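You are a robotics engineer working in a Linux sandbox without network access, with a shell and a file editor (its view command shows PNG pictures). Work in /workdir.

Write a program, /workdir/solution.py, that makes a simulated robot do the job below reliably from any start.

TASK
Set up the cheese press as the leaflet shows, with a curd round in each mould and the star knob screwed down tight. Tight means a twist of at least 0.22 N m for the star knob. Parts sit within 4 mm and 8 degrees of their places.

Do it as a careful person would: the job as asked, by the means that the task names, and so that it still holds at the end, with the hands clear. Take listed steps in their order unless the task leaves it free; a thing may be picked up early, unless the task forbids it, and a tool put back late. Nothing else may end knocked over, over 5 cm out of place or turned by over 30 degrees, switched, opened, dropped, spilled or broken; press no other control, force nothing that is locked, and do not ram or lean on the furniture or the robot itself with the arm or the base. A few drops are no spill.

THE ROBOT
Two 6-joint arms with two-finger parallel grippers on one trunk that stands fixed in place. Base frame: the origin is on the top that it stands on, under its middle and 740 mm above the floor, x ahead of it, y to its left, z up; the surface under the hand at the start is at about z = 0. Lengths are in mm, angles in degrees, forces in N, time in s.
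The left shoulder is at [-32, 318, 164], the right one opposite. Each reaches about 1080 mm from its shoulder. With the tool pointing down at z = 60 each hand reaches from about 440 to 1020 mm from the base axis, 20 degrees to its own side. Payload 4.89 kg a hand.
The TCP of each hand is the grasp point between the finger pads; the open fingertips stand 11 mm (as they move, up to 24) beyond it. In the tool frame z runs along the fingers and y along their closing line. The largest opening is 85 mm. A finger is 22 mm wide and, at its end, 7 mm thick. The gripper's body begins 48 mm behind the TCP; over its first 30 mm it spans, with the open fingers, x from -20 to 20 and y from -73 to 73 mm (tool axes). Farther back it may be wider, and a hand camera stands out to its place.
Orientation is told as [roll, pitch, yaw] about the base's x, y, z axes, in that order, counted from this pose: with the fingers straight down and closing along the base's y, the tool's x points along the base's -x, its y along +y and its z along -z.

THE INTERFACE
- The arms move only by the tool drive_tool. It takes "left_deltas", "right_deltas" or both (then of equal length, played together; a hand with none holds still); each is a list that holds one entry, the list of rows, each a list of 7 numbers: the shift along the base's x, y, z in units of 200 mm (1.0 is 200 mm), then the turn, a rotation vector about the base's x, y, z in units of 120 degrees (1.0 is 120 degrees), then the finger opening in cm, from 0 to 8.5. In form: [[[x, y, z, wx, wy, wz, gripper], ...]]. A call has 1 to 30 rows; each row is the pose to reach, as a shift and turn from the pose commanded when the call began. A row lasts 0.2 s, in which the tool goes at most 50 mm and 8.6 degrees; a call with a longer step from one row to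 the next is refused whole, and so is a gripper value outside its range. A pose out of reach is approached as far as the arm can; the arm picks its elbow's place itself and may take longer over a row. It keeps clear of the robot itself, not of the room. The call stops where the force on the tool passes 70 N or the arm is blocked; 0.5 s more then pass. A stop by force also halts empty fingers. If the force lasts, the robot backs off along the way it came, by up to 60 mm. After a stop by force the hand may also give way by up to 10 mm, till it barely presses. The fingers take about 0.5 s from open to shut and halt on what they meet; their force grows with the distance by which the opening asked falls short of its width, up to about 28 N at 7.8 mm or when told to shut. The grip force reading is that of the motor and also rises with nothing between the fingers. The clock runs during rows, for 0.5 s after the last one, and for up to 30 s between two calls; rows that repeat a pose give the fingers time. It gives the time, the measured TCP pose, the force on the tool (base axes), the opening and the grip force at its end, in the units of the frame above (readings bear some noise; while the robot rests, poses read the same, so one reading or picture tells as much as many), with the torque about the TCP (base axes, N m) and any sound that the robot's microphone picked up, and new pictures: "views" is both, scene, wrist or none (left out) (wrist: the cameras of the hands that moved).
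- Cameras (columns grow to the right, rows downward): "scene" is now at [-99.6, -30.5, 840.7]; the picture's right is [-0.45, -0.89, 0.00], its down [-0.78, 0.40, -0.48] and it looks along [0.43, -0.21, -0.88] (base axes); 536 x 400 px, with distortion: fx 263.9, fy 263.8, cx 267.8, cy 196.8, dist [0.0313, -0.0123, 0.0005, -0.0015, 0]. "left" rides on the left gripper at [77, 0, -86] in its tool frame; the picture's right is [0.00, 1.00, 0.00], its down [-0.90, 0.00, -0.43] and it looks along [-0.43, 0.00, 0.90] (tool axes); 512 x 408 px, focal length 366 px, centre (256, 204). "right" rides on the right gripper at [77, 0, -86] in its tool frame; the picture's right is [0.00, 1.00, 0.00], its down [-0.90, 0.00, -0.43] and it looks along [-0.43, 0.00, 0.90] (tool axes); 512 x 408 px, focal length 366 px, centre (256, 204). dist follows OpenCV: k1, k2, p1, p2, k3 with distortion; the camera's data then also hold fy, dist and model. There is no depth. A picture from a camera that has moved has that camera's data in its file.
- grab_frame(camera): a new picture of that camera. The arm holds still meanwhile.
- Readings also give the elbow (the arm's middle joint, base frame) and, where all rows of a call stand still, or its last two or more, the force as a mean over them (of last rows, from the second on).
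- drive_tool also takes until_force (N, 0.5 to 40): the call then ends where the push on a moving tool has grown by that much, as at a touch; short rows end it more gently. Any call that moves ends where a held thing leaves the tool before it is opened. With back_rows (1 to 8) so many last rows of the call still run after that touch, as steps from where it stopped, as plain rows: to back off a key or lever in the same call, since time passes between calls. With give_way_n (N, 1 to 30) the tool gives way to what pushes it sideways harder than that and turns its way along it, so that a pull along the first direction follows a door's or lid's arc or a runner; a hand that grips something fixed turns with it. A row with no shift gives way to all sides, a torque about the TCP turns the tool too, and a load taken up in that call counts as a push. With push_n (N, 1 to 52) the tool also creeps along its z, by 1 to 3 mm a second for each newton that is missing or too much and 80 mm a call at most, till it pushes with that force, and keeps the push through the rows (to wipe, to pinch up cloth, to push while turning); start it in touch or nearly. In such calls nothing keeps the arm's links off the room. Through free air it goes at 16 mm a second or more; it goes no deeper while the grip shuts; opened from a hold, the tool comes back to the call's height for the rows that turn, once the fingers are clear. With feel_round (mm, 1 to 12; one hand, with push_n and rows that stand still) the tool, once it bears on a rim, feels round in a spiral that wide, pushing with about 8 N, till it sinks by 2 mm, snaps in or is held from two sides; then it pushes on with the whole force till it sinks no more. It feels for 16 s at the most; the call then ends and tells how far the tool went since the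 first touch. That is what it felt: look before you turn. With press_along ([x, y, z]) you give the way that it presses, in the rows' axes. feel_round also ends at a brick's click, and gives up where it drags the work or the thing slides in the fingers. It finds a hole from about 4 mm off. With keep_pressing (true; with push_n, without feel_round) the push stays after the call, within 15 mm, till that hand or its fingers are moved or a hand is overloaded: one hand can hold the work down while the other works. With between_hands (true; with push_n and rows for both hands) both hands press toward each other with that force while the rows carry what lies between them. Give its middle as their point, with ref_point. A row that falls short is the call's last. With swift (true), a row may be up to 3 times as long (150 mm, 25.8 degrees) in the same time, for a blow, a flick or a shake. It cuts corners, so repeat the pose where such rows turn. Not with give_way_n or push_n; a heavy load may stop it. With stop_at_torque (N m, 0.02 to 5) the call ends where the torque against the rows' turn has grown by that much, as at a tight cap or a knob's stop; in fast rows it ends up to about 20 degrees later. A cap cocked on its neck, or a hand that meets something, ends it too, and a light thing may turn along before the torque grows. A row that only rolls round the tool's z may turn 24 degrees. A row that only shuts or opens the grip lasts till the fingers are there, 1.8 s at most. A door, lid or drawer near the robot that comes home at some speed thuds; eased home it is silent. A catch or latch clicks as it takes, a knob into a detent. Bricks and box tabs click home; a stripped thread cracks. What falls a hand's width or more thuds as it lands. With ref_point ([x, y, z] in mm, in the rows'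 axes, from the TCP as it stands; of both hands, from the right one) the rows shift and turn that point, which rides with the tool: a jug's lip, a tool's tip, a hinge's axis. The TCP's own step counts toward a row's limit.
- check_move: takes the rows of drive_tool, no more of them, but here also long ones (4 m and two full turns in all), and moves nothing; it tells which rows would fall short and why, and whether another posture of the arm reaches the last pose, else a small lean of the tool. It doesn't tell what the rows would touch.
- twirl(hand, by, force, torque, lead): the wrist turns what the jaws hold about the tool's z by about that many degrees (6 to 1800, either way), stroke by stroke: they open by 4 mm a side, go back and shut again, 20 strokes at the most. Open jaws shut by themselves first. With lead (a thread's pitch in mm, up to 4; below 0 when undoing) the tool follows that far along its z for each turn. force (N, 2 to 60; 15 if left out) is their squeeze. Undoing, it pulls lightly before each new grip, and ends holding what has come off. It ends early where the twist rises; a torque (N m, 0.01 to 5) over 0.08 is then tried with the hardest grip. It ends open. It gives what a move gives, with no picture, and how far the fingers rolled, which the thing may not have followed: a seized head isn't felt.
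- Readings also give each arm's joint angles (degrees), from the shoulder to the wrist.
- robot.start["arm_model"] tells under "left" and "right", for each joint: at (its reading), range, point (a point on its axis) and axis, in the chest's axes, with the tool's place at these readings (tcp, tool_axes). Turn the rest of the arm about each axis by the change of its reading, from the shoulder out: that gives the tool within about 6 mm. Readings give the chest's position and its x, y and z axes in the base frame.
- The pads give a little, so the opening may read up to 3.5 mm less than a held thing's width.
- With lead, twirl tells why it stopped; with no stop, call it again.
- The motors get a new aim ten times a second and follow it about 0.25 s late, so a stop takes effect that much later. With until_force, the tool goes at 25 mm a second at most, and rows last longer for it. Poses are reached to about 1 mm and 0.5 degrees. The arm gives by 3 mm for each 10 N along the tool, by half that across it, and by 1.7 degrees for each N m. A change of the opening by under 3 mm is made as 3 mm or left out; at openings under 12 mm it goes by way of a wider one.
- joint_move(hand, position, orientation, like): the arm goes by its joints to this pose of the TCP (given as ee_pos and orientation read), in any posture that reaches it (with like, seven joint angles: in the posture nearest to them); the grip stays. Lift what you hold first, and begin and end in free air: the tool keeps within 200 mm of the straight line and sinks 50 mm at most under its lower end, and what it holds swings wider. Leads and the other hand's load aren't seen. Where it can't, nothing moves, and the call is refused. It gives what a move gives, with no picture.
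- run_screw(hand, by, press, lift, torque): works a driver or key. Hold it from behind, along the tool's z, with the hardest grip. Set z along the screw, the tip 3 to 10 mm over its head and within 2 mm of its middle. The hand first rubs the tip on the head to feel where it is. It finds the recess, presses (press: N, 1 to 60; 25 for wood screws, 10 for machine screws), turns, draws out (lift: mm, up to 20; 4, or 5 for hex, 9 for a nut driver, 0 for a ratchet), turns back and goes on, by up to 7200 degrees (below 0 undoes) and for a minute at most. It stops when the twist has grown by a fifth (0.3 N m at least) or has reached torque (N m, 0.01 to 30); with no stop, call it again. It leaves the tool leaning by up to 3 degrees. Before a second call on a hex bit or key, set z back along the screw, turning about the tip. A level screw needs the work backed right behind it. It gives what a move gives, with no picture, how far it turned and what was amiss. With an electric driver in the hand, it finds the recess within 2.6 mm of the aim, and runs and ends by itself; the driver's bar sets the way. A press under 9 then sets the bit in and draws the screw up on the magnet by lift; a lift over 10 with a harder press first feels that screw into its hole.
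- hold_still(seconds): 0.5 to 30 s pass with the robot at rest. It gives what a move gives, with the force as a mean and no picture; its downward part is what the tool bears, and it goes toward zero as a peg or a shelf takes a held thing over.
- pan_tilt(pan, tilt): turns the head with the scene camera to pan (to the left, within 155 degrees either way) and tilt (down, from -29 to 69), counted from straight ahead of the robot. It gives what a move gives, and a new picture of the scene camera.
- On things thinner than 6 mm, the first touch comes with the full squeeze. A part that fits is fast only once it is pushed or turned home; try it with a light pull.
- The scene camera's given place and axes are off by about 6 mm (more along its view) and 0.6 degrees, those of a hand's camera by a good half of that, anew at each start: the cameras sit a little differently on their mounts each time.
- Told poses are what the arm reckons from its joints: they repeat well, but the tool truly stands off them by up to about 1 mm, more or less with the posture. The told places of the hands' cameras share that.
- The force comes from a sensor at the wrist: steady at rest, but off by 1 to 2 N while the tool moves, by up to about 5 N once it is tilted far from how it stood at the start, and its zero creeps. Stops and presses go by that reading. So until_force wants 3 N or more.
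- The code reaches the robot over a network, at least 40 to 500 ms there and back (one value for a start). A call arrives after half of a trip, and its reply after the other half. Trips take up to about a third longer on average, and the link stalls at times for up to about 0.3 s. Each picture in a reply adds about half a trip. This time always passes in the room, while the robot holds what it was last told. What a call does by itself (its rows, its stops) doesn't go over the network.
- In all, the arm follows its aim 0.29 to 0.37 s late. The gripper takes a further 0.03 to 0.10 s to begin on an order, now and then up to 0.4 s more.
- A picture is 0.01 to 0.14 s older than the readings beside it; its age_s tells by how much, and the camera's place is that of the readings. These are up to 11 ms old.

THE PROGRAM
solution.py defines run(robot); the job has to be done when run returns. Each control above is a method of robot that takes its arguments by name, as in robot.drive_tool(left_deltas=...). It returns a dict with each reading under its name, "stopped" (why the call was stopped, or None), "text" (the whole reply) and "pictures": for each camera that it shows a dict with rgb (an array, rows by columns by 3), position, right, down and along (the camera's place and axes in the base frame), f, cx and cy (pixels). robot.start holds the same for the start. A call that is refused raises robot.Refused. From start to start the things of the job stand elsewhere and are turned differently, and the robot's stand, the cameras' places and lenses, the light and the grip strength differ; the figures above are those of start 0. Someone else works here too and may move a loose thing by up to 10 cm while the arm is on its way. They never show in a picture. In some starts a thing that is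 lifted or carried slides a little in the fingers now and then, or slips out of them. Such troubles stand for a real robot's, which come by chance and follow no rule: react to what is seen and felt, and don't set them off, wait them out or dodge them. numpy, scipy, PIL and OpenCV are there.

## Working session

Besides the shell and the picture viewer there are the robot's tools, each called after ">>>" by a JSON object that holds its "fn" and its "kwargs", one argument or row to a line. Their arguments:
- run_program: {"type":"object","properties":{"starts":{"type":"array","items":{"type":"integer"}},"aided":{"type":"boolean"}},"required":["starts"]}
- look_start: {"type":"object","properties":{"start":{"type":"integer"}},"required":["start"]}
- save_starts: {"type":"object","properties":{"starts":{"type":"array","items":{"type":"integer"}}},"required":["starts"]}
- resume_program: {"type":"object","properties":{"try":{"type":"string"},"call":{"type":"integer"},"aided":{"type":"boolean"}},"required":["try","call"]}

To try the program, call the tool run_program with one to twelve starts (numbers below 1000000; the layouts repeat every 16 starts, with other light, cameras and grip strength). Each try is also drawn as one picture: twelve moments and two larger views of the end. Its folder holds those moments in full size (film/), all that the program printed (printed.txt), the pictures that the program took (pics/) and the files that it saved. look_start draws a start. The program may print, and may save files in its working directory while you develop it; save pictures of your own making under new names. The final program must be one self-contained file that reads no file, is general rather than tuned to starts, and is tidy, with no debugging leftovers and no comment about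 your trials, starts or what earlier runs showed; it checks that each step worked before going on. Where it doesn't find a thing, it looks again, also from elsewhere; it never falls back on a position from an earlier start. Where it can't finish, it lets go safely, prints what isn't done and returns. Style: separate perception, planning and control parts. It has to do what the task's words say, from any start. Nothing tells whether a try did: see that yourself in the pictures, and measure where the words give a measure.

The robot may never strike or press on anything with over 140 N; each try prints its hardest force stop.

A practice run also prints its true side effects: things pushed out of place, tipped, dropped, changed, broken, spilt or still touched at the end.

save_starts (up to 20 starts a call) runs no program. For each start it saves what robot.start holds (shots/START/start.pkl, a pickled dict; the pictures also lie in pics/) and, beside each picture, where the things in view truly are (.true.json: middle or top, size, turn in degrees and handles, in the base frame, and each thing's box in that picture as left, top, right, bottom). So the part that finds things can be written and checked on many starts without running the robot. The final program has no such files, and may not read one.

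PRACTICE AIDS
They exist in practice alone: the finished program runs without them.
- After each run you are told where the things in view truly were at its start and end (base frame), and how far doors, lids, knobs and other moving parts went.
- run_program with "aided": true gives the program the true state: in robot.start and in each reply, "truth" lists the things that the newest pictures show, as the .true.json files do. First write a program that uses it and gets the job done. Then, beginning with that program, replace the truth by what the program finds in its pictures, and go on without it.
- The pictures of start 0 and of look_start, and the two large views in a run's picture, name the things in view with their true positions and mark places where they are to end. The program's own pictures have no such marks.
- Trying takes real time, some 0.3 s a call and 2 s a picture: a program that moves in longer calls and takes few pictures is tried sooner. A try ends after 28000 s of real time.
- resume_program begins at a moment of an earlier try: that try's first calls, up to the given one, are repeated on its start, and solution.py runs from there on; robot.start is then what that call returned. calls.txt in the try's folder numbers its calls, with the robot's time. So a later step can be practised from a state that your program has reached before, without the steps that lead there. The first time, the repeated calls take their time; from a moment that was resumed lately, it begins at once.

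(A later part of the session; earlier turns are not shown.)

>>> {"fn": "run_program", "kwargs": {
  "starts": [8,2,14,13]
}}

```text
start 8: the program ran to its end; ended at 341 s after 115 calls; force stops 0; side effects: none; picture: runs/012_start8/film.png
truly, at the start (base frame, mm): drip pan middle [248.0, 253.0, 12.0], turned 4.0 degrees; cheese mould middle [238.0, 366.0, 28.0], turned 82.0 degrees; curd round middle [125.0, -177.0, 29.0], turned -91.0 degrees; wooden follower middle [102.0, 14.0, 26.0], turned -83.0 degrees; cheese mould middle [467.0, 245.0, 28.0], turned -91.0 degrees; curd round middle [105.0, 95.0, 23.0], turned 159.0 degrees; wooden follower middle [260.0, -179.0, 26.0], turned -89.0 degrees; press bar middle [436.0, 36.0, 8.0], turned -145.0 degrees; press spring middle [357.0, -85.0, 15.0], turned 29.0 degrees; thrust washer middle [525.0, -255.0, 5.0], turned 8.0 degrees; star knob middle [268.0, -306.0, 11.0], turned -139.0 degrees; leaflet middle [672.0, 103.0, 133.0], turned -78.0 degrees; mortar middle [769.0, -545.0, 45.0], turned -20.0 degrees; drying board middle [354.0, -220.0, 14.0], turned -90.0 degrees
truly, at the end (base frame, mm): drip pan middle [235.0, 49.0, 37.0], turned -90.0 degrees; curd round middle [125.0, -177.0, 29.0], turned -91.0 degrees; wooden follower middle [102.0, 14.0, 26.0], turned -83.0 degrees; cheese mould middle [235.0, -2.0, 57.0], turned -106.0 degrees; curd round middle [105.0, 95.0, 23.0], turned 159.0 degrees; wooden follower middle [260.0, -179.0, 26.0], turned -89.0 degrees; press bar middle [436.0, 36.0, 8.0], turned -145.0 degrees; press spring middle [357.0, -85.0, 15.0], turned 29.0 degrees; thrust washer middle [525.0, -255.0, 5.0], turned 8.0 degrees; star knob middle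 [268.0, -306.0, 11.0], turned -139.0 degrees
A viewpoint was left out: there is no free way for the right arm.
Not done: there is no free way for the right arm.

start 2: the program ran to its end; ended at 263 s after 82 calls; force stops 0; side effects: none; picture: runs/012_start2/film.png
truly, at the start (base frame, mm): drip pan middle [-3.0, -179.0, 12.0], turned 52.0 degrees; cheese mould middle [348.0, -186.0, 28.0], turned 25.0 degrees; curd round middle [558.0, -535.0, 23.0], turned 84.0 degrees; wooden follower middle [478.0, -243.0, 26.0], turned -68.0 degrees; cheese mould middle [384.0, -47.0, 28.0], turned 151.0 degrees; curd round middle [222.0, -542.0, 23.0], turned 122.0 degrees; wooden follower middle [658.0, -325.0, 26.0], turned -148.0 degrees; press bar middle [178.0, -69.0, 8.0], turned -167.0 degrees; press spring middle [432.0, -396.0, 15.0], turned -169.0 degrees; thrust washer middle [440.0, -540.0, 11.0], turned -142.0 degrees; star knob middle [381.0, -449.0, 17.0], turned 2.0 degrees; leaflet middle [592.0, 103.0, 133.0], turned -32.0 degrees; cheese slate middle [411.0, -490.0, 3.0], turned -45.0 degrees; press base middle [271.0, -294.0, 91.0], turned -45.0 degrees
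truly, at the end (base frame, mm): drip pan middle [-3.0, -179.0, 12.0], turned 52.0 degrees; cheese mould middle [348.0, -186.0, 28.0], turned 25.0 degrees; wooden follower middle [478.0, -243.0, 26.0], turned -68.0 degrees; cheese mould middle [384.0, -47.0, 28.0], turned 151.0 degrees; curd round middle [222.0, -542.0, 23.0], turned 122.0 degrees; wooden follower middle [658.0, -325.0, 26.0], turned -148.0 degrees; press bar middle [178.0, -69.0, 8.0], turned -167.0 degrees; press spring middle [432.0, -396.0, 15.0], turned -169.0 degrees; star knob middle [381.0, -449.0, 17.0], turned 2.0 degrees; press base middle [271.0, -294.0, 91.0], turned -45.0 degrees
A viewpoint was left out: the left arm fell short.
A viewpoint was left out: there is no free way for the left arm.
A viewpoint was left out: there is no free way for the left arm.
A viewpoint was left out: there is no free way for the left arm.
A viewpoint was left out: there is no free way for the left arm.
A viewpoint was left out: there is no free way for the left arm.
A viewpoint was left out: there is no free way for the left arm.
A viewpoint was left out: there is no free way for the left arm.
A viewpoint was left out: there is no free way for the left arm.
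Not done: the pan is not where it was seen.

start 14: the program ran to its end; ended at 281 s after 112 calls; force stops 0; side effects: cp mould1 is still touched; picture: runs/012_start14/film.png
truly, at the start (base frame, mm): drip pan middle [206.0, 220.0, 12.0], turned -88.0 degrees; cheese mould middle [437.0, 268.0, 28.0], turned 53.0 degrees; wooden follower middle [449.0, -284.0, 26.0], turned -44.0 degrees; cheese mould middle [49.0, 187.0, 28.0], turned -79.0 degrees; wooden follower middle [422.0, -190.0, 26.0], turned 86.0 degrees; press bar middle [417.0, 26.0, 8.0], turned 34.0 degrees; press spring middle [276.0, -362.0, 9.0], turned 91.0 degrees; thrust washer middle [199.0, -315.0, 11.0], turned 29.0 degrees; star knob middle [28.0, -148.0, 11.0], turned -158.0 degrees; leaflet middle [723.0, -71.0, 133.0], turned -70.0 degrees; press base middle [234.0, -50.0, 91.0], turned -90.0 degrees; drying board middle [333.0, -311.0, 14.0], turned -90.0 degrees
truly, at the end (base frame, mm): drip pan middle [234.0, -50.0, 37.0], turned -90.0 degrees; cheese mould middle [437.0, 268.0, 28.0], turned 53.0 degrees; wooden follower middle [449.0, -284.0, 26.0], turned -44.0 degrees; cheese mould middle [234.0, -103.0, 57.0], turned -139.0 degrees; press bar middle [417.0, 26.0, 8.0], turned 34.0 degrees; star knob middle [28.0, -148.0, 11.0], turned -158.0 degrees; press base middle [234.0, -50.0, 91.0], turned -90.0 degrees; drying board middle [333.0, -311.0, 14.0], turned -90.0 degrees; cheese slate middle [212.0, -336.0, 3.0], turned -96.0 degrees
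Not done: the mould does not go in.

start 13: the program ran to its end; ended at 345 s after 111 calls; force stops 0; side effects: cp mould0 is still touched; picture: runs/012_start13/film.png
truly, at the start (base frame, mm): drip pan middle [5.0, -223.0, 12.0], turned 60.0 degrees; cheese mould middle [322.0, -92.0, 28.0], turned 39.0 degrees; curd round middle [382.0, -501.0, 29.0], turned -137.0 degrees; wooden follower middle [452.0, -227.0, 26.0], turned -55.0 degrees; cheese mould middle [165.0, -21.0, 28.0], turned -100.0 degrees; curd round middle [417.0, -565.0, 27.0], turned -10.0 degrees; wooden follower middle [597.0, -266.0, 26.0], turned 31.0 degrees; press bar middle [415.0, -133.0, 8.0], turned -114.0 degrees; press spring middle [535.0, -548.0, 15.0], turned -156.0 degrees; star knob middle [460.0, -346.0, 19.0], turned 63.0 degrees; leaflet middle [666.0, -4.0, 133.0], turned -58.0 degrees; cheese slate middle [413.0, -488.0, 3.0], turned -46.0 degrees; drying board middle [540.0, -385.0, 14.0], turned -38.0 degrees; press base middle [271.0, -294.0, 91.0], turned -45.0 degrees
truly, at the end (base frame, mm): drip pan middle [270.0, -294.0, 37.0], turned -45.0 degrees; cheese mould middle [234.0, -257.0, 61.0], turned -21.0 degrees; cheese mould middle [165.0, -21.0, 28.0], turned -100.0 degrees; wooden follower middle [597.0, -266.0, 26.0], turned 31.0 degrees; press bar middle [415.0, -133.0, 8.0], turned -114.0 degrees; star knob middle [460.0, -346.0, 19.0], turned 63.0 degrees; press base middle [271.0, -294.0, 91.0], turned -45.0 degrees; drying board middle [540.0, -385.0, 14.0], turned -38.0 degrees
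A viewpoint was left out: there is no free way for the left arm.
A viewpoint was left out: there is no free way for the left arm.
A viewpoint was left out: there is no free way for the left arm.
A viewpoint was left out: there is no free way for the left arm.
A viewpoint was left out: there is no free way for the left arm.
A viewpoint was left out: there is no free way for the left arm.
Not done: the mould does not go in.
```

```bash
cd /workdir && for s in 8 14 13 2; do echo == $s; grep -v "^[0-9@]* *text" runs/012_start$s/notes.txt | grep -v "pan_tilt\|viewpoint" | cut -c1-260; done; grep text runs/012_start8/notes.txt | cut -c1-300 | head
```

```text
== 8
73@240 plan pan left 0 0 13 60
76@250 hover pan 1.6 [249.5 252.9  -0. ] 0.0
78@259        feel {'until_force': 5.0} z 29.9 F [0.5, -0.3, 0.7] T [0.05, 0.05, 0.03] w 8.3 0.0  
79@259 down 0.74 [ 0. -0. -1.]
80@261        grip {} z 29.8 F [0.2, -0.1, 0.9] T [0.07, -0.05, 0.09] w 2.7 26.0  
82@264 held 0.71 [-0.4 -0.4 -0.5] [-0.  -0.1  0.4] 2.7
84@268 held 0.6 [ 0.6  0.3 -0.1] [-2.5 -0.2  0.9] 2.7
84@268 guides [0.8] [array([ 0.1, -0.4, -0.2])]
86@274        feel {'until_force': 5.0} z 222.7 F [0.2, 0.0, -1.7] T [0.05, 0.12, 0.02] w 2.7 25.6  
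87@274 held 0.65 [ 0.9  0.3 -0.2] [ 1.   0.2 -0.3] 2.7
87@274 guides [0.8] [array([ 0.2, -0. ,  0.1])]
89@279        feel {'until_force': 4.0} z 204.0 F [0.0, -0.6, -1.5] T [0.14, 0.07, 0.02] w 2.7 25.1  
89@279 entry 149.36 157.0
90@286        feel {'until_force': 8.0} z 62.9 F [0.0, 0.1, -1.4] T [0.04, 0.07, 0.02] w 2.7 25.1  
91@288        feel {'until_force': 4.0} z 55.4 F [-0.1, 0.0, 0.2] T [0.03, -0.04, 0.0] w 2.7 25.6 stopped in row 9 (left hand): the force on the tool changed by as much as was asked; the commanded pose now lies on the row's line, as far along as the tool got 
91@288 seated 1.07
92@290        grip {} z 55.3 F [-1.0, -0.8, 2.1] T [-0.01, 0.02, -0.01] w 7.7 0.0  
94@293 placed 0.82 [ 0.7 -0.9 -0.5] [-0.9  0.3 -0.4]
94@293 plan mould left 0 1 30 65
96@298 hover mould 1.3 [468.4 244.2  -0.1] 0.0
98@305        feel {'until_force': 5.0} z 51.4 F [0.2, 0.1, 0.1] T [-0.01, 0.05, 0.01] w 76.0 0.1  
99@305 down 0.69 [-0.5  0.2  0.1]
100@309        grip {} z 51.6 F [0.4, 0.1, 0.5] T [-0.03, 0.05, 0.01] w 57.1 29.3  
102@311 held 0.67 [-0.7 -0.1 -0.7] [-0.3 -0.4 -0. ] 57.1
104@315 held 0.67 [-0.2  1.   0.7] [-0.  -0.1  0. ] 57.1
104@315 guides [0.8] [array([0.1, 0.4, 0.1])]
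106@324        feel {'until_force': 5.0} z 108.1 F [0.7, -0.1, -0.8] T [-0.01, 0.13, 0.04] w 57.1 29.3  
107@326        feel {'until_force': 5.0} z 98.7 F [0.5, -0.2, -0.4] T [0.03, 0.08, 0.04] w 57.1 29.7  
108@326 held 0.71 [ 0.5 -0.4  0.1] [-0.1  0.2 -0. ] 57.1
108@326 guides [0.6] [array([0.4, 0. , 0.1])]
110@330        feel {'until_force': 4.0} z 80.7 F [-0.3, -0.3, -0.3] T [-0.05, 0.08, 0.04] w 57.1 30.1  
110@330 entry 1.43 9.0
111@332        feel {'until_force': 4.0} z 80.6 F [0.3, -0.4, 0.3] T [-0.03, 0.04, 0.03] w 57.1 30.2 stopped in row 2 (left hand): the force on the tool changed by as much as was asked; the commanded pose now lies on the row's line, as far along as the tool go
111@332 seated 1.34
112@333        grip {} z 80.6 F [0.2, -0.2, 0.4] T [0.0, 0.05, 0.03] w 66.8 0.0  
114@336 placed 0.93 [0.4 0.7 0.9] [ 0.2 -0.2 -0. ]
114@336 plan mould right 0 -1 30 59
115@340 PRINT Not done: there is no free way for the right arm.
== 14
75@200 plan pan right 0 0 30 57
78@213 hover pan 1.5 [206.6 219.3  -0. ] 0.0
80@220        feel {'until_force': 5.0} z 30.3 F [0.2, 0.1, 0.7] T [0.0, 0.05, 0.01] w 8.8 0.0  
81@220 down 0.8 [ 0.5  0.  -0.6]
82@222        grip {} z 30.2 F [0.7, 0.6, 0.4] T [0.07, 0.03, -0.02] w 2.8 38.7  
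84@224 held 0.8 [ 0.1 -0.2 -0.3] [-0.2 -0.2 -0.3] 2.8
86@228 held 0.69 [0.8 0.3 3.1] [0.5 3.5 0. ] 2.8
86@228 guides [0.8] [array([-1.2,  0.7, -0.2])]
88@232        feel {'until_force': 5.0} z 222.9 F [0.1, 0.3, -1.2] T [0.01, -0.06, 0.0] w 2.8 38.1  
89@232 held 0.83 [-0.  -0.   0.6] [-0.4  0.9  0.1] 2.8
89@232 guides [0.8] [array([ 0.2, -0.2,  0.2])]
91@235        feel {'until_force': 4.0} z 204.2 F [0.2, 0.5, -1.4] T [0.0, -0.04, 0.01] w 2.8 38.1  
91@235 entry 148.78 157.0
92@242        feel {'until_force': 8.0} z 63.9 F [0.3, 0.5, -1.2] T [-0.01, -0.02, -0.01] w 2.8 38.0  
93@244        feel {'until_force': 4.0} z 56.9 F [0.2, 0.4, -1.5] T [0.01, -0.06, 0.0] w 2.8 38.1 stopped in row 7 (right hand): the force on the tool changed by as much as was asked; the commanded pose now lies on the row's line, as far along as the tool got 
93@244 seated 1.95
94@246        grip {} z 56.9 F [0.0, 0.7, 0.5] T [-0.1, 0.02, 0.0] w 8.0 0.0  
96@248 placed 0.87 [-0.5 -1.  -0.8] [-0.9 -0.5  0.5]
96@248 plan mould right 0 1 30 66
98@253 hover mould 0.6 [ 48.8 186.6  -0.3] 0.0
100@259        feel {'until_force': 5.0} z 50.4 F [0.5, 0.3, 0.5] T [-0.03, 0.09, 0.01] w 76.5 0.0  
101@259 down 0.69 [ 0.3 -0.2 -0. ]
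102@261        grip {} z 51.0 F [0.0, 0.0, 0.5] T [-0.02, 0.02, -0.01] w 58.0 42.1  
104@263 held 0.68 [ 0.4 -0.3  0.5] [ 0.   0.5 -0. ] 58.0
106@268 held 0.72 [-0.3  0.7 -1.9] [-0.1 -1.1  0. ] 58.0
106@268 guides [0.9] [array([ 0.4,  0.4, -0.2])]
108@276        feel {'until_force': 5.0} z 105.1 F [-0.3, 0.7, -0.8] T [-0.11, -0.03, 0.01] w 58.0 42.2  
109@277        feel {'until_force': 5.0} z 95.8 F [-0.1, -0.2, -0.6] T [0.02, 0.01, 0.01] w 58.0 41.8  
110@277 held 0.73 [ 0.  -0.4 -0.1] [0.1 0.  0. ] 58.0
110@277 guides [0.7] [array([-0.3,  0.2,  0.7])]
112@280        feel {'until_force': 4.0} z 80.5 F [0.7, 0.2, 0.3] T [-0.05, 0.11, 0.02] w 58.0 41.9 stopped in row 8 (right hand): the force on the tool changed by as much as was asked; the commanded pose now lies on the row's line, as far along as the tool go
112@280 entry 4.3 9.0
112@280 PRINT Not done: the mould does not go in.
== 13
74@257 plan pan left 0 0 30 60
77@266 hover pan 1.5 [   4.8 -224.6    0.2] 0.0
79@274        feel {'until_force': 5.0} z 30.1 F [1.2, 0.6, -1.3] T [-0.12, 0.18, 0.02] w 8.1 0.1  
80@274 down 0.75 [-0.8  0.3 -1. ]
81@276        grip {} z 30.5 F [1.2, 0.2, -0.3] T [0.11, 0.19, 0.01] w 2.9 34.3  
83@279 held 0.76 [-0.2  0.8 -0.6] [-0.3  0.1 -0.2] 2.9
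85@284 held 0.76 [-0.4 -1.3 -0.4] [1.7 0.6 0.3] 2.9
85@284 guides [0.9] [array([-0.1,  0.2, -0. ])]
87@289        feel {'until_force': 5.0} z 221.1 F [1.2, 0.4, -2.7] T [0.02, 0.18, 0.02] w 2.9 34.4  
88@289 held 0.8 [-1.4  0.   0.5] [-1.5 -0.6 -0.2] 2.9
88@289 guides [0.9] [array([-0. , -0. ,  0.2])]
90@294        feel {'until_force': 4.0} z 203.1 F [0.5, -0.1, -2.1] T [0.1, 0.07, 0.04] w 2.9 34.7  
90@294 entry 149.38 157.0
91@301        feel {'until_force': 8.0} z 61.6 F [1.1, 0.4, -2.0] T [0.03, 0.15, 0.02] w 2.9 35.0  
92@303        feel {'until_force': 4.0} z 55.4 F [0.9, 1.0, -2.5] T [-0.06, 0.13, 0.0] w 2.9 34.0 stopped in row 8 (left hand): the force on the tool changed by as much as was asked; the commanded pose now lies on the row's line, as far along as the tool got 
92@303 seated 1.8
93@305        grip {} z 55.6 F [0.7, 0.3, -0.3] T [-0.06, 0.11, 0.02] w 8.1 0.1  
95@308 placed 0.86 [-0.4 -0.8 -1.8] [-0.8 -1.4  0.1]
95@308 plan mould left 0 -1 30 65
97@313 hover mould 1.3 [322.  -93.1   0. ] 0.0
99@320        feel {'until_force': 5.0} z 51.3 F [1.3, 0.8, -1.4] T [-0.13, 0.17, 0.02] w 76.0 0.0  
100@320 down 0.74 [-0.   0.5 -0.3]
101@323        grip {} z 51.6 F [2.0, 0.7, -0.4] T [-0.12, 0.28, 0.02] w 58.0 38.0  
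103@326 held 0.73 [ 0.2 -0.5  0.4] [-0.1 -0.1 -0. ] 58.0
105@330 held 0.64 [-1.3 -0.4 -0.3] [ 0.5 -0.3  0. ] 58.0
105@330 guides [0.8] [array([-0.3,  0.6,  0.2])]
107@339        feel {'until_force': 5.0} z 108.1 F [1.6, 0.1, -0.9] T [-0.03, 0.22, 0.03] w 58.0 38.1  
108@340        feel {'until_force': 5.0} z 97.5 F [0.4, -0.2, -1.6] T [0.01, 0.08, 0.03] w 58.0 37.5  
109@340 held 0.66 [ 0.   0.3 -1.1] [-0.4  0.1 -0. ] 58.0
109@340 guides [0.8] [array([-0.5, -0.3,  0.6])]
111@345        feel {'until_force': 4.0} z 84.8 F [1.5, 0.2, -1.1] T [-0.03, 0.22, 0.02] w 58.0 38.8 stopped in row 8 (left hand): the force on the tool changed by as much as was asked; the commanded pose now lies on the row's line, as far along as the tool go
111@345 entry 7.03 9.0
111@345 PRINT Not done: the mould does not go in.
== 2
79@255 plan pan left 0 0 30 61
82@263 PRINT Not done: the pan is not where it was seen.
1@1       text: ["left joints allow a turn about the tool's z of: [180.0, -160.0]"]
2@3       text: ["right joints allow a turn about the tool's z of: [170.0, -170.0]"]
5@18       text: ["right joints allow a turn about the tool's z of: [170.0, -170.0]"]
6@22       text: ["left joints allow a turn about the tool's z of: [230.0, -110.0]"]
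8@27       text: ["left joints allow a turn about the tool's z of: [240.0, -100.0]"]
10@31       text: ["left joints allow a turn about the tool's z of: [150.0, -190.0]"]
12@34       text: ["left joints allow a turn about the tool's z of: [90.0, -250.0]"]
14@42       text: ["left joints allow a turn about the tool's z of: [310.0, -30.0]"]
15@44       text: ["left joints allow a turn about the tool's z of: [320.0, -20.0]"]
17@49       text: ["left joints allow a turn about the tool's z of: [230.0, -110.0]"]
```

View /workdir/runs/012_start8/film.png

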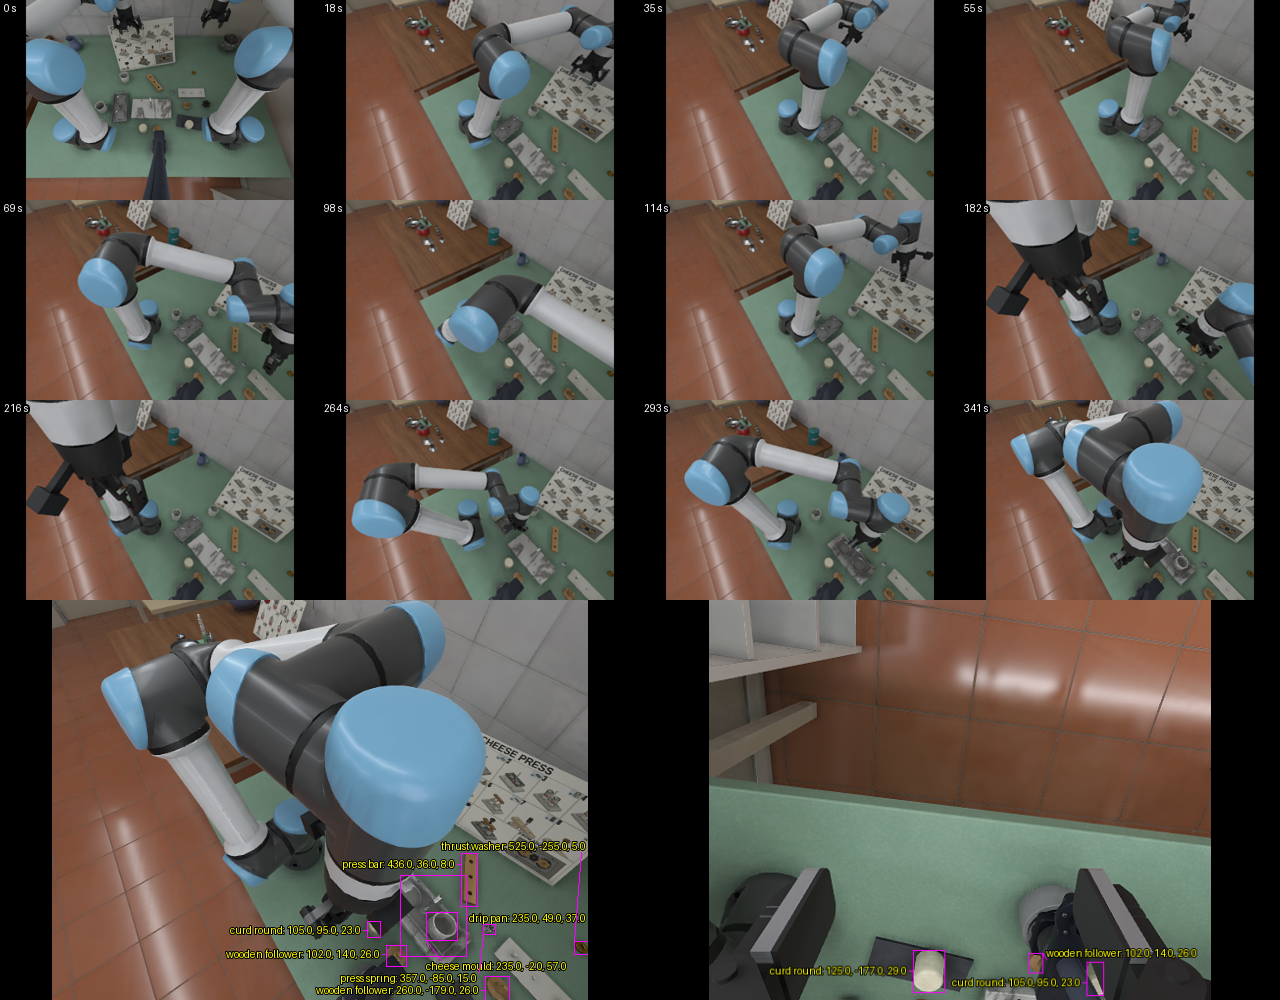

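```bash
cd /workdir; ls; ls dev dev/src runs; wc -l dev/src/*; cat dev/build.py dev/log.py
```

```text
dev
pics
runs
shots
solution.py
start0
view
dev:
aid.py
aid_truth.py
build.py
cal10.pkl
cal15.pkl
cal8.pkl
cam.py
data.py
e_orbit.py
e_survey.py
fake.py
kin0.py
layouts.py
log.py
mktruth.py
mont.py
probe.py
show.py
sol.py
src
t1.py
t2.py
t3.py
t4.py
t5.py
t6.py
t7.py
t8.py
t9.py
tmp.py
x.sh
xctl.py
xlib.py

dev/src:
00_head.py
05_shapes.py
10_view.py
12_fit.py
14_search.py
16_stock.py
20_kin.py
25_room.py
27_survey.py
30_grasp.py
32_press.py
40_control.py
45_moves.py
50_scout.py
55_handle.py
60_job.py

runs:
002_start8
003_start8
004_start8
005_start8
006_start8
007_start8
008_start8
009_start0
009_start11
009_start5
009_start8
010_start1
010_start10
010_start12
010_start13
010_start14
010_start15
010_start2
010_start3
010_start4
010_start6
010_start7
010_start9
011_start10
011_start15
011_start8
012_start13
012_start14
012_start2
012_start8
   95 dev/src/00_head.py
  149 dev/src/05_shapes.py
  169 dev/src/10_view.py
  131 dev/src/12_fit.py
  146 dev/src/14_search.py
  112 dev/src/16_stock.py
  125 dev/src/20_kin.py
  141 dev/src/25_room.py
   81 dev/src/27_survey.py
  156 dev/src/30_grasp.py
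   46 dev/src/32_press.py
   92 dev/src/40_control.py
   40 dev/src/45_moves.py
   51 dev/src/50_scout.py
  149 dev/src/55_handle.py
   55 dev/src/60_job.py
 1738 total
"""build.py [extra files...] : joins dev/src/*.py (and extras) into solution.py ; with -o path to write elsewhere"""
import glob,sys
a=sys.argv[1:];out='/workdir/solution.py'
if '-o' in a: i=a.index('-o');out=a[i+1];del a[i:i+2]
parts=[open(f).read().strip('\n') for f in sorted(glob.glob('/workdir/dev/src/*.py'))+a]
open(out,'w').write('\n\n\n'.join(parts)+'\n')
import pickle,time,traceback,sys
np.set_printoptions(precision=1,suppress=True,linewidth=220)
LOG=[];STATE={}
def note(*a):
    with open('notes.txt','a') as f: print(STATE.get('t'),*[round(float(x),2) if isinstance(x,(float,np.floating)) else x for x in a],file=f)
_call=Arms.call
def _logged_call(self,control,**arguments):
    STATE['n']=STATE.get('n',0)+1
    o=_call(self,control,**arguments);STATE['t']=f"{STATE['n']}@{o['time_s']:.0f}"
    fr=[f.name for f in traceback.extract_stack()[:-1]]
    if control in('grab_frame','pan_tilt'):
        cam=arguments.get('camera','scene');job=STATE.get('job');room=getattr(job,'room',None);mover=getattr(job,'mover',None)
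        tag=[f for f in fr if f not in('look','look_round','<listcomp>')][-1]
        LOG.append(dict(tag=tag,n=STATE['n'],mount=self.optics[cam].mount,reading={k:o[k] for k in o if k not in('pictures','text','arm_model')},
            picture={cam:dict(o['pictures'][cam],rgb=cv2.imencode('.png',o['pictures'][cam]['rgb'])[1])},
            things=[(t.kind,t.pose.copy()) for t in room.things] if room else [],load={h:(l.kind,l.pose.copy()) for h,l in mover.load.items() if l} if mover else {}))
    elif control!='drive_tool': note('   ',control,{k:v for k,v in arguments.items()},o['text'].replace('\n',' | ')[:900])
    else:
        h='left' if 'left_deltas' in arguments else 'right';opt={k:v for k,v in arguments.items() if 'deltas' not in k}
        if opt or o['stopped'] or 'grip' in fr[-3:] or o.get('sound'):
            note('      ',fr[-2],opt,'z',o[h+'_ee_pos'][2],'F',o[h+'_wrist_force'],'T',o[h+'_wrist_torque'],'w',o[h+'_grip_width'],o[h+'_grasp_force'],o['stopped'] or '',o.get('sound') or '')
        extra=[l for l in o['text'].split('\n') if l and not l.startswith(('time_s','left_','right_','chest','head','truth'))]
        if extra and not o['stopped']: note('      text:',extra)
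    return o
Arms.call=_logged_call
_init=Job.__init__
def _job_init(self,robot): STATE['job']=self;_init(self,robot)
Job.__init__=_job_init
_print=print
def print(*a,**k):
    if 'file' not in k: note('PRINT',*a)
    _print(*a,**k)
_run=run
def run(robot):
    try: _run(robot)
    except Exception: note(traceback.format_exc());raise
    finally: pickle.dump(LOG,open('log.pkl','wb'))
```

```bash
cd /workdir/dev/src; cat 00_head.py 05_shapes.py 10_view.py
```

```text
"""Sets up the cheese press as its leaflet shows."""
from functools import cached_property
from types import SimpleNamespace

import cv2
import numpy as np
from scipy import ndimage
from scipy.sparse.csgraph import dijkstra
from scipy.spatial import cKDTree
from scipy.spatial.transform import Rotation

HANDS = ("left", "right")
OTHER = {"left": "right", "right": "left"}
UP = np.array([0.0, 0.0, 1.0])
WIDE_OPEN = 85.0


class Trouble(Exception):
    """A step did not go as planned."""


# =============================================================================
# GEOMETRY: poses are 4 x 4 matrices in the base frame, in mm
# =============================================================================

def dot(a, b):
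    return np.einsum("...i,...i->...", a, b)


def unit(v):
    return v / np.sqrt(dot(v, v))[..., None]


def wrapped(degrees, period=360.0):
    return (degrees + period / 2) % period - period / 2


def shift(x=0.0, y=0.0, z=0.0):
    pose = np.eye(4)
    pose[:3, 3] = x, y, z
    return pose


def turn(x=0.0, y=0.0, z=0.0):
    """A turn by a rotation vector given in degrees."""
    pose = np.eye(4)
    pose[:3, :3] = cv2.Rodrigues(np.radians([x, y, z], dtype=float))[0]
    return pose


def turn_between(start, end):
    """The rotation vector, in degrees and base axes, that takes one pose's axes to another's."""
    return Rotation.from_matrix(end[..., :3, :3] @ np.swapaxes(start[..., :3, :3], -1, -2)).as_rotvec(degrees=True)


def moved(pose, points):
    if pose.ndim == 2:
        return (np.reshape(points, (-1, 3)) @ pose[:3, :3].T + pose[:3, 3]).reshape(np.shape(points))
    return np.einsum("...ij,...j->...i", pose[..., :3, :3], points) + pose[..., :3, 3]


def inverse(pose):
    result = np.zeros_like(pose)
    result[..., :3, :3] = np.swapaxes(pose[..., :3, :3], -1, -2)
    result[..., :3, 3] = -np.einsum("...ij,...j->...i", result[..., :3, :3], pose[..., :3, 3])
    result[..., 3, 3] = 1.0
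    return result


def standing(x, y, z=0.0, yaw=0.0):
    return shift(x, y, z) @ turn(z=yaw)


def yaw_of(pose):
    return np.degrees(np.arctan2(pose[1, 0], pose[0, 0]))


def tilt_of(pose):
    return np.degrees(np.arccos(np.clip(pose[2, 2], -1, 1)))


def pointing_down(yaw=0.0, tilt=0.0):
    """Tool axes with the camera facing along yaw; a tilt about the closing line raises the camera."""
    return turn(z=yaw) @ turn(y=tilt) @ np.diag([-1.0, 1.0, -1.0, 1.0])


def steps_between(start, end, length=45.0, angle=8.0):
    """Evenly spaced poses along the straight way from one pose (left out) to another."""
    travel, swing = end[:3, 3] - start[:3, 3], turn_between(start, end)
    count = int(max(1, np.ceil(np.linalg.norm(travel) / length), np.ceil(np.linalg.norm(swing) / angle)))
    shares = np.arange(1, count + 1)[:, None] / count
    poses = np.tile(np.eye(4), (count, 1, 1))
    poses[:, :3, :3] = Rotation.from_rotvec(shares * swing, degrees=True).as_matrix() @ start[:3, :3]
    poses[:, :3, 3] = start[:3, 3] + shares * travel
    return poses
# =============================================================================
# SHAPES: each is a set of upright slabs (x, y, half length, half width, radius, bottom, top, bore radius)
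# =============================================================================

def disc(radius, bottom, top, x=0.0, y=0.0, bore=0.0):
    return [x, y, 0.0, 0.0, radius, bottom, top, bore]


def block(half_x, half_y, bottom, top, x=0.0, y=0.0):
    return [x, y, half_x, half_y, 0.0, bottom, top, 0.0]


def leaflet_slabs(count=10):
    """A stepped block round the leaflet and its prop."""
    levels = np.linspace(0, LEAFLET_RIDGE[2], count + 1)
    fronts, backs = (np.linspace(y, LEAFLET_RIDGE[1], count + 1) for y in (LEAFLET_FOOT[1], -LEAFLET_FOOT[1]))
    return [block(LEAFLET_FOOT[0], (back - front) / 2, bottom, top, y=(back + front) / 2)
            for front, back, bottom, top in zip(fronts, backs, levels, levels[1:])]


LEAFLET_FOOT, LEAFLET_RIDGE = np.array([210.0, -96.5, 0.0]), np.array([210.0, 38.0, 265.0])
SEAT_OFFSET = 52.0
POST_TOP = 181.0
SHAPES = {kind: np.array(slabs) for kind, slabs in {
    "base": [block(125, 65, 0, 23), disc(5, 23, POST_TOP - 2), disc(4, 23, POST_TOP)]
            + [disc(3.5, 23, 33, x, y) for x in (-66, 66) for y in (-52, 52)],
    "pan": [block(99, 45, 0, 3), disc(9.7, 3, 24, bore=5.75)]
           + [disc(33, 3, 12, x, bore=32) for x in (-SEAT_OFFSET, SEAT_OFFSET)]
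           + [disc(32.5, 3, 9.5, x, bore=30) for x in (-SEAT_OFFSET, SEAT_OFFSET)]
           + [block(100, 1.15, 0, 19.5, y=y) for y in (-44.85, 44.85)]
           + [block(1.15, 46, 0, 19.5, x=x) for x in (-98.85, 98.85)],
    "mould": [disc(29, 0, 56, bore=26.2), disc(28, 0, 4)],
    "curd": [disc(24, 3, 43), disc(21.3, 0, 46)],
    "follower": [disc(25, 1, 10.7), disc(12, 10.7, 33.5), disc(5, 33.5, 49), disc(2.5, 35, 52)],
    "bar": [block(80, 17, 0, 16), disc(8, 0, 16, bore=5.75)]
           + [disc(8, 0, 16, x, bore=6.25) for x in (-SEAT_OFFSET, SEAT_OFFSET)],
    "spring": [disc(9.7, 0, 29, bore=7.5)],
    "washer": [disc(13.8, 0, 8.7, bore=6.5)],
    "knob": [disc(21, 0, 22, bore=5.5)]
            + [disc(5, 0, 22, 20.5 * np.cos(a), 20.5 * np.sin(a)) for a in np.arange(6) * np.pi / 3],
    "slate": [block(85, 40, 0, 6)],
    "board": [block(90, 35, 0, 7.5)] + [disc(5, 7.5, 28, x) for x in (-60, 0, 60)],
    "leaflet": leaflet_slabs(),
}.items()}
EDGE_SPACING = {kind: float(np.clip((slabs[:, 2] + slabs[:, 4]).max() / 12, 1.2, 4.0)) for kind, slabs in SHAPES.items()}


def finger_reach(opening):
    """How far the fingertips stand beyond the TCP."""
    link = 57.15
    return 24.4 - link + np.sqrt(link ** 2 - (opening / 2 - 5.7) ** 2)


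def hand_slabs(narrow, wide=None):
    """The hand in tool axes, with all the room that the fingers sweep between two openings."""
    wide = narrow if wide is None else wide
    tip, inner, outer = finger_reach(narrow), narrow / 2, wide / 2
    slabs = [block(20, 68, -96, -47), disc(38, -200, -94), block(12, 17, -121, -80, x=-42),
             block(17, 13, -118, -80, x=81), block(16, 8, -124, -98, x=52)]
    for side in (-1, 1):
        for half_x, near, far, back, front in ((11, inner, outer + 7.5, tip - 38, tip),
                                               (10, inner + 5, outer + 14, tip - 46, tip - 6),
                                               (17, inner + 1, outer + 31, -50, tip - 42)):
            slabs.append(block(half_x, (far - near) / 2, back, front, y=side * (far + near) / 2))
    return np.array(slabs)


FINGER_SLABS = slice(5, None)


def slab_distance(points, slabs):
    """Signed distance of points from the nearest of the slabs."""
    p = points[..., None, :]
    dx, dy = np.abs(p[..., 0] - slabs[:, 0]) - slabs[:, 2], np.abs(p[..., 1] - slabs[:, 1]) - slabs[:, 3]
    aside = np.hypot(np.maximum(dx, 0), np.maximum(dy, 0)) + np.minimum(np.maximum(dx, dy), 0) - slabs[:, 4]
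    above = np.maximum(slabs[:, 5] - p[..., 2], p[..., 2] - slabs[:, 6])
    outside = np.hypot(np.maximum(aside, 0), np.maximum(above, 0))
    return (outside + np.minimum(np.maximum(aside, above), 0)).min(axis=-1)


def outline(slab, spacing):
    """Points round a slab's outline, seen from above, and their outward normals."""
    x, y, half_x, half_y, radius = slab[:5]
    if radius:
        count = 4 * max(2, int(np.ceil(np.pi * radius / 2 / spacing)))
        angle = np.arange(count) * 2 * np.pi / count
        normals = np.stack([np.cos(angle), np.sin(angle)], axis=1)
        return radius * normals + (x, y), normals
    points, normals = [], []
    for normal, across, along in (((1, 0), half_x, half_y), ((0, 1), half_y, half_x),
                                  ((-1, 0), half_x, half_y), ((0, -1), half_y, half_x)):
        steps = np.linspace(-along, along, int(np.ceil(2 * along / spacing)) + 1)
        points.append(across * np.array(normal) + steps[:, None] * (-normal[1], normal[0]))
        normals.append(np.tile(normal, (len(steps), 1)))
    return np.vstack(points) + (x, y), np.vstack(normals).astype(float)


def at_height(points, z):
    return np.concatenate([points, np.broadcast_to(z, points.shape[:-1])[..., None]], axis=-1)


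def lattice(*axes):
    return np.stack(np.meshgrid(*axes, indexing="ij"), axis=-1).reshape(-1, len(axes))


def top_face(slab, spacing, inset=0.0):
    """A grid of points on a slab's top, so far inside its outline."""
    steps = [np.arange(-(half // spacing), half // spacing + 1) * spacing for half in slab[2:4] + slab[4]]
    points = at_height(lattice(*steps) + slab[:2], slab[6])
    return points[slab_distance(points, np.array([[*slab[:5], -1e3, 1e3]])) <= -inset]


def skin(slabs, spacing=6.0):
    """Points all over the sides and tops of slabs."""
    points = []
    for slab in np.array(slabs):
        levels = np.linspace(slab[5], slab[6], int(np.ceil((slab[6] - slab[5]) / (2 * spacing))) + 1)
        points += [at_height(outline(slab, spacing)[0], z) for z in levels] + [top_face(slab, 1.7 * spacing)]
    return np.vstack(points)


SKINS = {kind: skin(slabs, 12.0 if kind == "leaflet" else 6.0) for kind, slabs in SHAPES.items()}
MAST_FOOT = np.array([disc(46, 0, 48), block(32, 30, 48, 90), block(90, 27, 88, 106, x=-15), disc(30, 88, 114, -78)])
MAST_SKIN = skin(MAST_FOOT)
MAST_CAPSULES = (np.array([[0.0, 0.0, 100.0], [-130.0, 0.0, 830.0]]),
                 np.array([[-160.0, 0.0, 780.0], [-130.0, 0.0, 900.0]]), np.array([19.0, 110.0]))


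class Thing:
    """Something on the table. Its pose is that of the middle of its underside."""

    def __init__(self, kind, pose):
        self.kind, self.pose = kind, pose

    @property
    def middle(self):
        return moved(self.pose, UP * SKINS[self.kind][:, 2].max() / 2)

    def points(self):
        return moved(self.pose, SKINS[self.kind])

    def capsule(self):
        """The ends and the radius of a capsule that holds it."""
        points = SKINS[self.kind]
        low, high = points.min(axis=0), points.max(axis=0)
        half = np.array([high[0] - high[1] / 2, 0, 0]) * (high[0] > 2 * high[1])
        centre = (low + high) / 2
        radius = np.linalg.norm(points - centre - np.clip(points - centre, -half, half), axis=1).max()
        return moved(self.pose, centre - half), moved(self.pose, centre + half), radius
# =============================================================================
# PERCEPTION: pictures
# =============================================================================

def span(origin, ray, low, high):
    """The stretch of a ray, as shares of its length, that lies between two bounds."""
    ray = np.where(np.abs(ray) < 1e-9, 1e-9, ray)
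    one, other = (low - origin) / ray, (high - origin) / ray
    return np.minimum(one, other), np.maximum(one, other)


def round_span(x, y, along_x, along_y, radius):
    """The stretch of a ray that lies within a circle; it is empty where the ray misses it."""
    square = along_x ** 2 + along_y ** 2 + 1e-9
    middle = -(x * along_x + y * along_y) / square
    half = middle ** 2 - (x ** 2 + y ** 2 - radius ** 2) / square
    half = np.sign(half) * np.sqrt(np.abs(half))
    return middle - half, middle + half


def hidden(eye, points, pose, slabs, grown=0.0):
    """Which points the slabs at a pose hide from an eye."""
    eye, points = moved(inverse(pose), eye), moved(inverse(pose), points)
    ray_x, ray_y, ray_z = np.moveaxis(points - eye, -1, 0)[..., None]
    x, y, half_x, half_y, radius, bottom, top, bore = slabs.T
    x, y = eye[0] - x, eye[1] - y
    flat = span(x, ray_x, -half_x - grown, half_x + grown), span(y, ray_y, -half_y - grown, half_y + grown)
    circle, upright = round_span(x, y, ray_x, ray_y, radius + grown), span(eye[2], ray_z, bottom - grown, top + grown)
    enter = np.maximum(np.where(radius > 0, circle[0], np.maximum(flat[0][0], flat[1][0])), upright[0]).clip(0)
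    leave = np.minimum(np.where(radius > 0, circle[1], np.minimum(flat[0][1], flat[1][1])), upright[1]).clip(None, 1)
    hollow = round_span(x, y, ray_x, ray_y, np.maximum(bore - grown, 0))
    return ((enter < leave) & ~((bore > 0) & (hollow[0] < enter) & (leave < hollow[1]))).any(axis=-1)


def behind_capsules(eye, points, capsules):
    ones, others, radii = capsules
    return (segment_gaps(eye, points[..., None, :], ones, others) < radii + 8).any(axis=-1)


def log_colour(rgb):
    """Two hue coordinates and the brightness, all as logarithms, so that light and colour cast only shift them."""
    red, green, blue = np.moveaxis(np.log(rgb + 6.0), -1, 0)
    return np.stack([red - green, blue - green, green], axis=-1).astype(np.float32)


def table_colour(colours):
    """The commonest green among log colours."""
    red, blue, brightness = np.moveaxis(colours, -1, 0)
    colours = colours[(red + blue < -0.22) & (np.abs(red - blue) < 0.45) & (brightness > 3.4)]
    if len(colours) < 500:
        return None
    usual = np.median(colours, axis=0)
    for _ in range(3):
        usual = np.median(colours[np.linalg.norm(colours[:, :2] - usual[:2], axis=1) < 0.1], axis=0)
    return usual


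class Camera:
    """A camera at one place, with what of the robot stands in its view."""

    def __init__(self, pose, lens, tool=None, opening=WIDE_OPEN, capsules=()):
        self.told, self.lens, self.tool, self.opening = pose, lens, tool, opening
        self.capsules = [MAST_CAPSULES[0][:1], MAST_CAPSULES[1][:1], MAST_CAPSULES[2][:1]]
        for more in capsules:
            self.capsules = [np.concatenate(pair) for pair in zip(self.capsules, more)]
        self.mount = np.eye(4)

    @property
    def pose(self):
        return self.told @ self.mount

    def pixels(self, points):
        """Where points fall in the picture, as column and row."""
        to_camera = inverse(self.pose)
        local = to_camera[:3, :3] @ points.reshape(-1, 3).T + to_camera[:3, 3:]
        flat = local[:2] / np.maximum(local[2], 1e-3)
        if self.lens.bulge[0]:
            square = np.minimum(flat[0] ** 2 + flat[1] ** 2, 2.5)
            flat *= 1 + self.lens.bulge[0] * square + self.lens.bulge[1] * square ** 2
        return (self.lens.focal * flat + self.lens.centre[:, None] - 0.5).T.reshape(*points.shape[:-1], 2)

    def shows(self, points, border=6):
        """Which points are within the picture and not behind the robot."""
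        pixels = self.pixels(points)
        seen = ((pixels > border) & (pixels < self.lens.size - 1 - border)).all(axis=-1)
        eye, points = self.pose[:3, 3], points[seen]
        covered = behind_capsules(eye, points, self.capsules) | hidden(eye, points, np.eye(4), MAST_FOOT, 2.0)
        if self.tool is not None:
            covered |= hidden(eye, points, self.tool, hand_slabs(self.opening)[FINGER_SLABS], 1.5)
        seen[seen] = ~covered
        return seen


def camera_of(picture):
    """The told pose and the lens of the camera that took a picture."""
    pose = shift(*picture["position"])
    pose[:3, :3] = Rotation.from_matrix(np.transpose([picture[axis] for axis in ("right", "down", "along")])).as_matrix()
    lens = SimpleNamespace(focal=picture["f"], centre=np.array([picture["cx"], picture["cy"]]),
                           bulge=picture.get("dist", (0.0, 0.0)), size=np.array(picture["rgb"].shape[1::-1]))
    return pose, lens


def sample(image, pixels):
    """An image's values at pixel places of any shape."""
    count = pixels.size // 2
    rows = np.zeros((count // 1024 + 1, 1024, 2), np.float32)
    rows.reshape(-1, 2)[:count] = pixels.reshape(-1, 2).clip(-2, 4000)
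    values = cv2.remap(image, rows, None, cv2.INTER_LINEAR, borderMode=cv2.BORDER_REPLICATE)
    return values.reshape(-1, *image.shape[2:])[:count].reshape(pixels.shape[:-1] + image.shape[2:])


class View(Camera):
    """A picture, also as log colours counted from the table's, with its camera."""

    def __init__(self, rgb, colours, pose, lens, **surroundings):
        super().__init__(pose, lens, **surroundings)
        self.rgb, self.colours = rgb, colours

    @cached_property
    def ground(self):
        """A coarse grid over the picture, cast onto the table, and where the robot leaves it in sight."""
        columns, rows = (np.arange(2.0, size, 4) for size in self.lens.size)
        flat = (np.dstack(np.meshgrid(columns, rows)) - self.lens.centre) / self.lens.focal
        eye, rays = self.pose[:3, 3], at_height(flat, 1.0) @ self.pose[:3, :3].T
        points = eye - rays * eye[2] / np.minimum(rays[..., 2:], -0.1)
        return points, self.shows(points, 3)

    def bare(self, points):
        """Which points have the table's colour."""
        colours = sample(self.colours, self.pixels(points))
        return (np.linalg.norm(colours[..., :2], axis=-1) < 0.13) & (np.abs(colours[..., 2]) < 0.9)


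class Optics:
    """What is known of one camera: its lens, its place on the hand and how the table looks to it."""

    def __init__(self, picture, tool):
        pose, self.lens = camera_of(picture)
        self.camera_in_tool, self.mount, self.tables = inverse(tool) @ pose, np.eye(4), []

    def view(self, picture, **surroundings):
        rgb = cv2.GaussianBlur(picture["rgb"].astype(np.float32), (0, 0), 0.7)
        colours = log_colour(rgb)
        self.tables += [table for table in [table_colour(colours[::3, ::3])] if table is not None]
        view = View(rgb, colours - np.median(self.tables or [np.float32(0)], axis=0), *camera_of(picture), **surroundings)
        view.mount = self.mount
        return view


def find_table(views):
    """The table's edges as rows (outward x, outward y, distance from the origin)."""
    steps = np.arange(-1500.0, 1501.0, 10.0)
    cells = lattice(steps, steps)
    shown = [view.shows(at_height(cells, 0.0), 2) for view in views]
    bare = np.any([seen & view.bare(at_height(cells, 0.0)) for view, seen in zip(views, shown)], axis=0)
    foreign = cells[np.any(shown, axis=0) & ~bare]
    bare = ndimage.binary_opening(bare.reshape(len(steps), -1), np.ones((4, 4)))
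    labels, _ = ndimage.label(ndimage.binary_dilation(bare, iterations=6))
    sizes = np.bincount(labels[bare], minlength=1)
    table = cells[(bare & (sizes[labels] > 0.15 * sizes.max())).ravel()]
    if len(table) < 2000:
        raise Trouble("the table was not found")

    def edges_at(degrees):
        angles = np.radians(degrees + 90.0 * np.arange(4))
        outward = np.stack([np.cos(angles), np.sin(angles)], axis=1)
        return np.column_stack([outward, (table @ outward.T).max(axis=0)])

    return min(map(edges_at, range(90)), key=lambda edges: (foreign @ edges[:, :2].T < edges[:, 2]).all(axis=1).sum())
```

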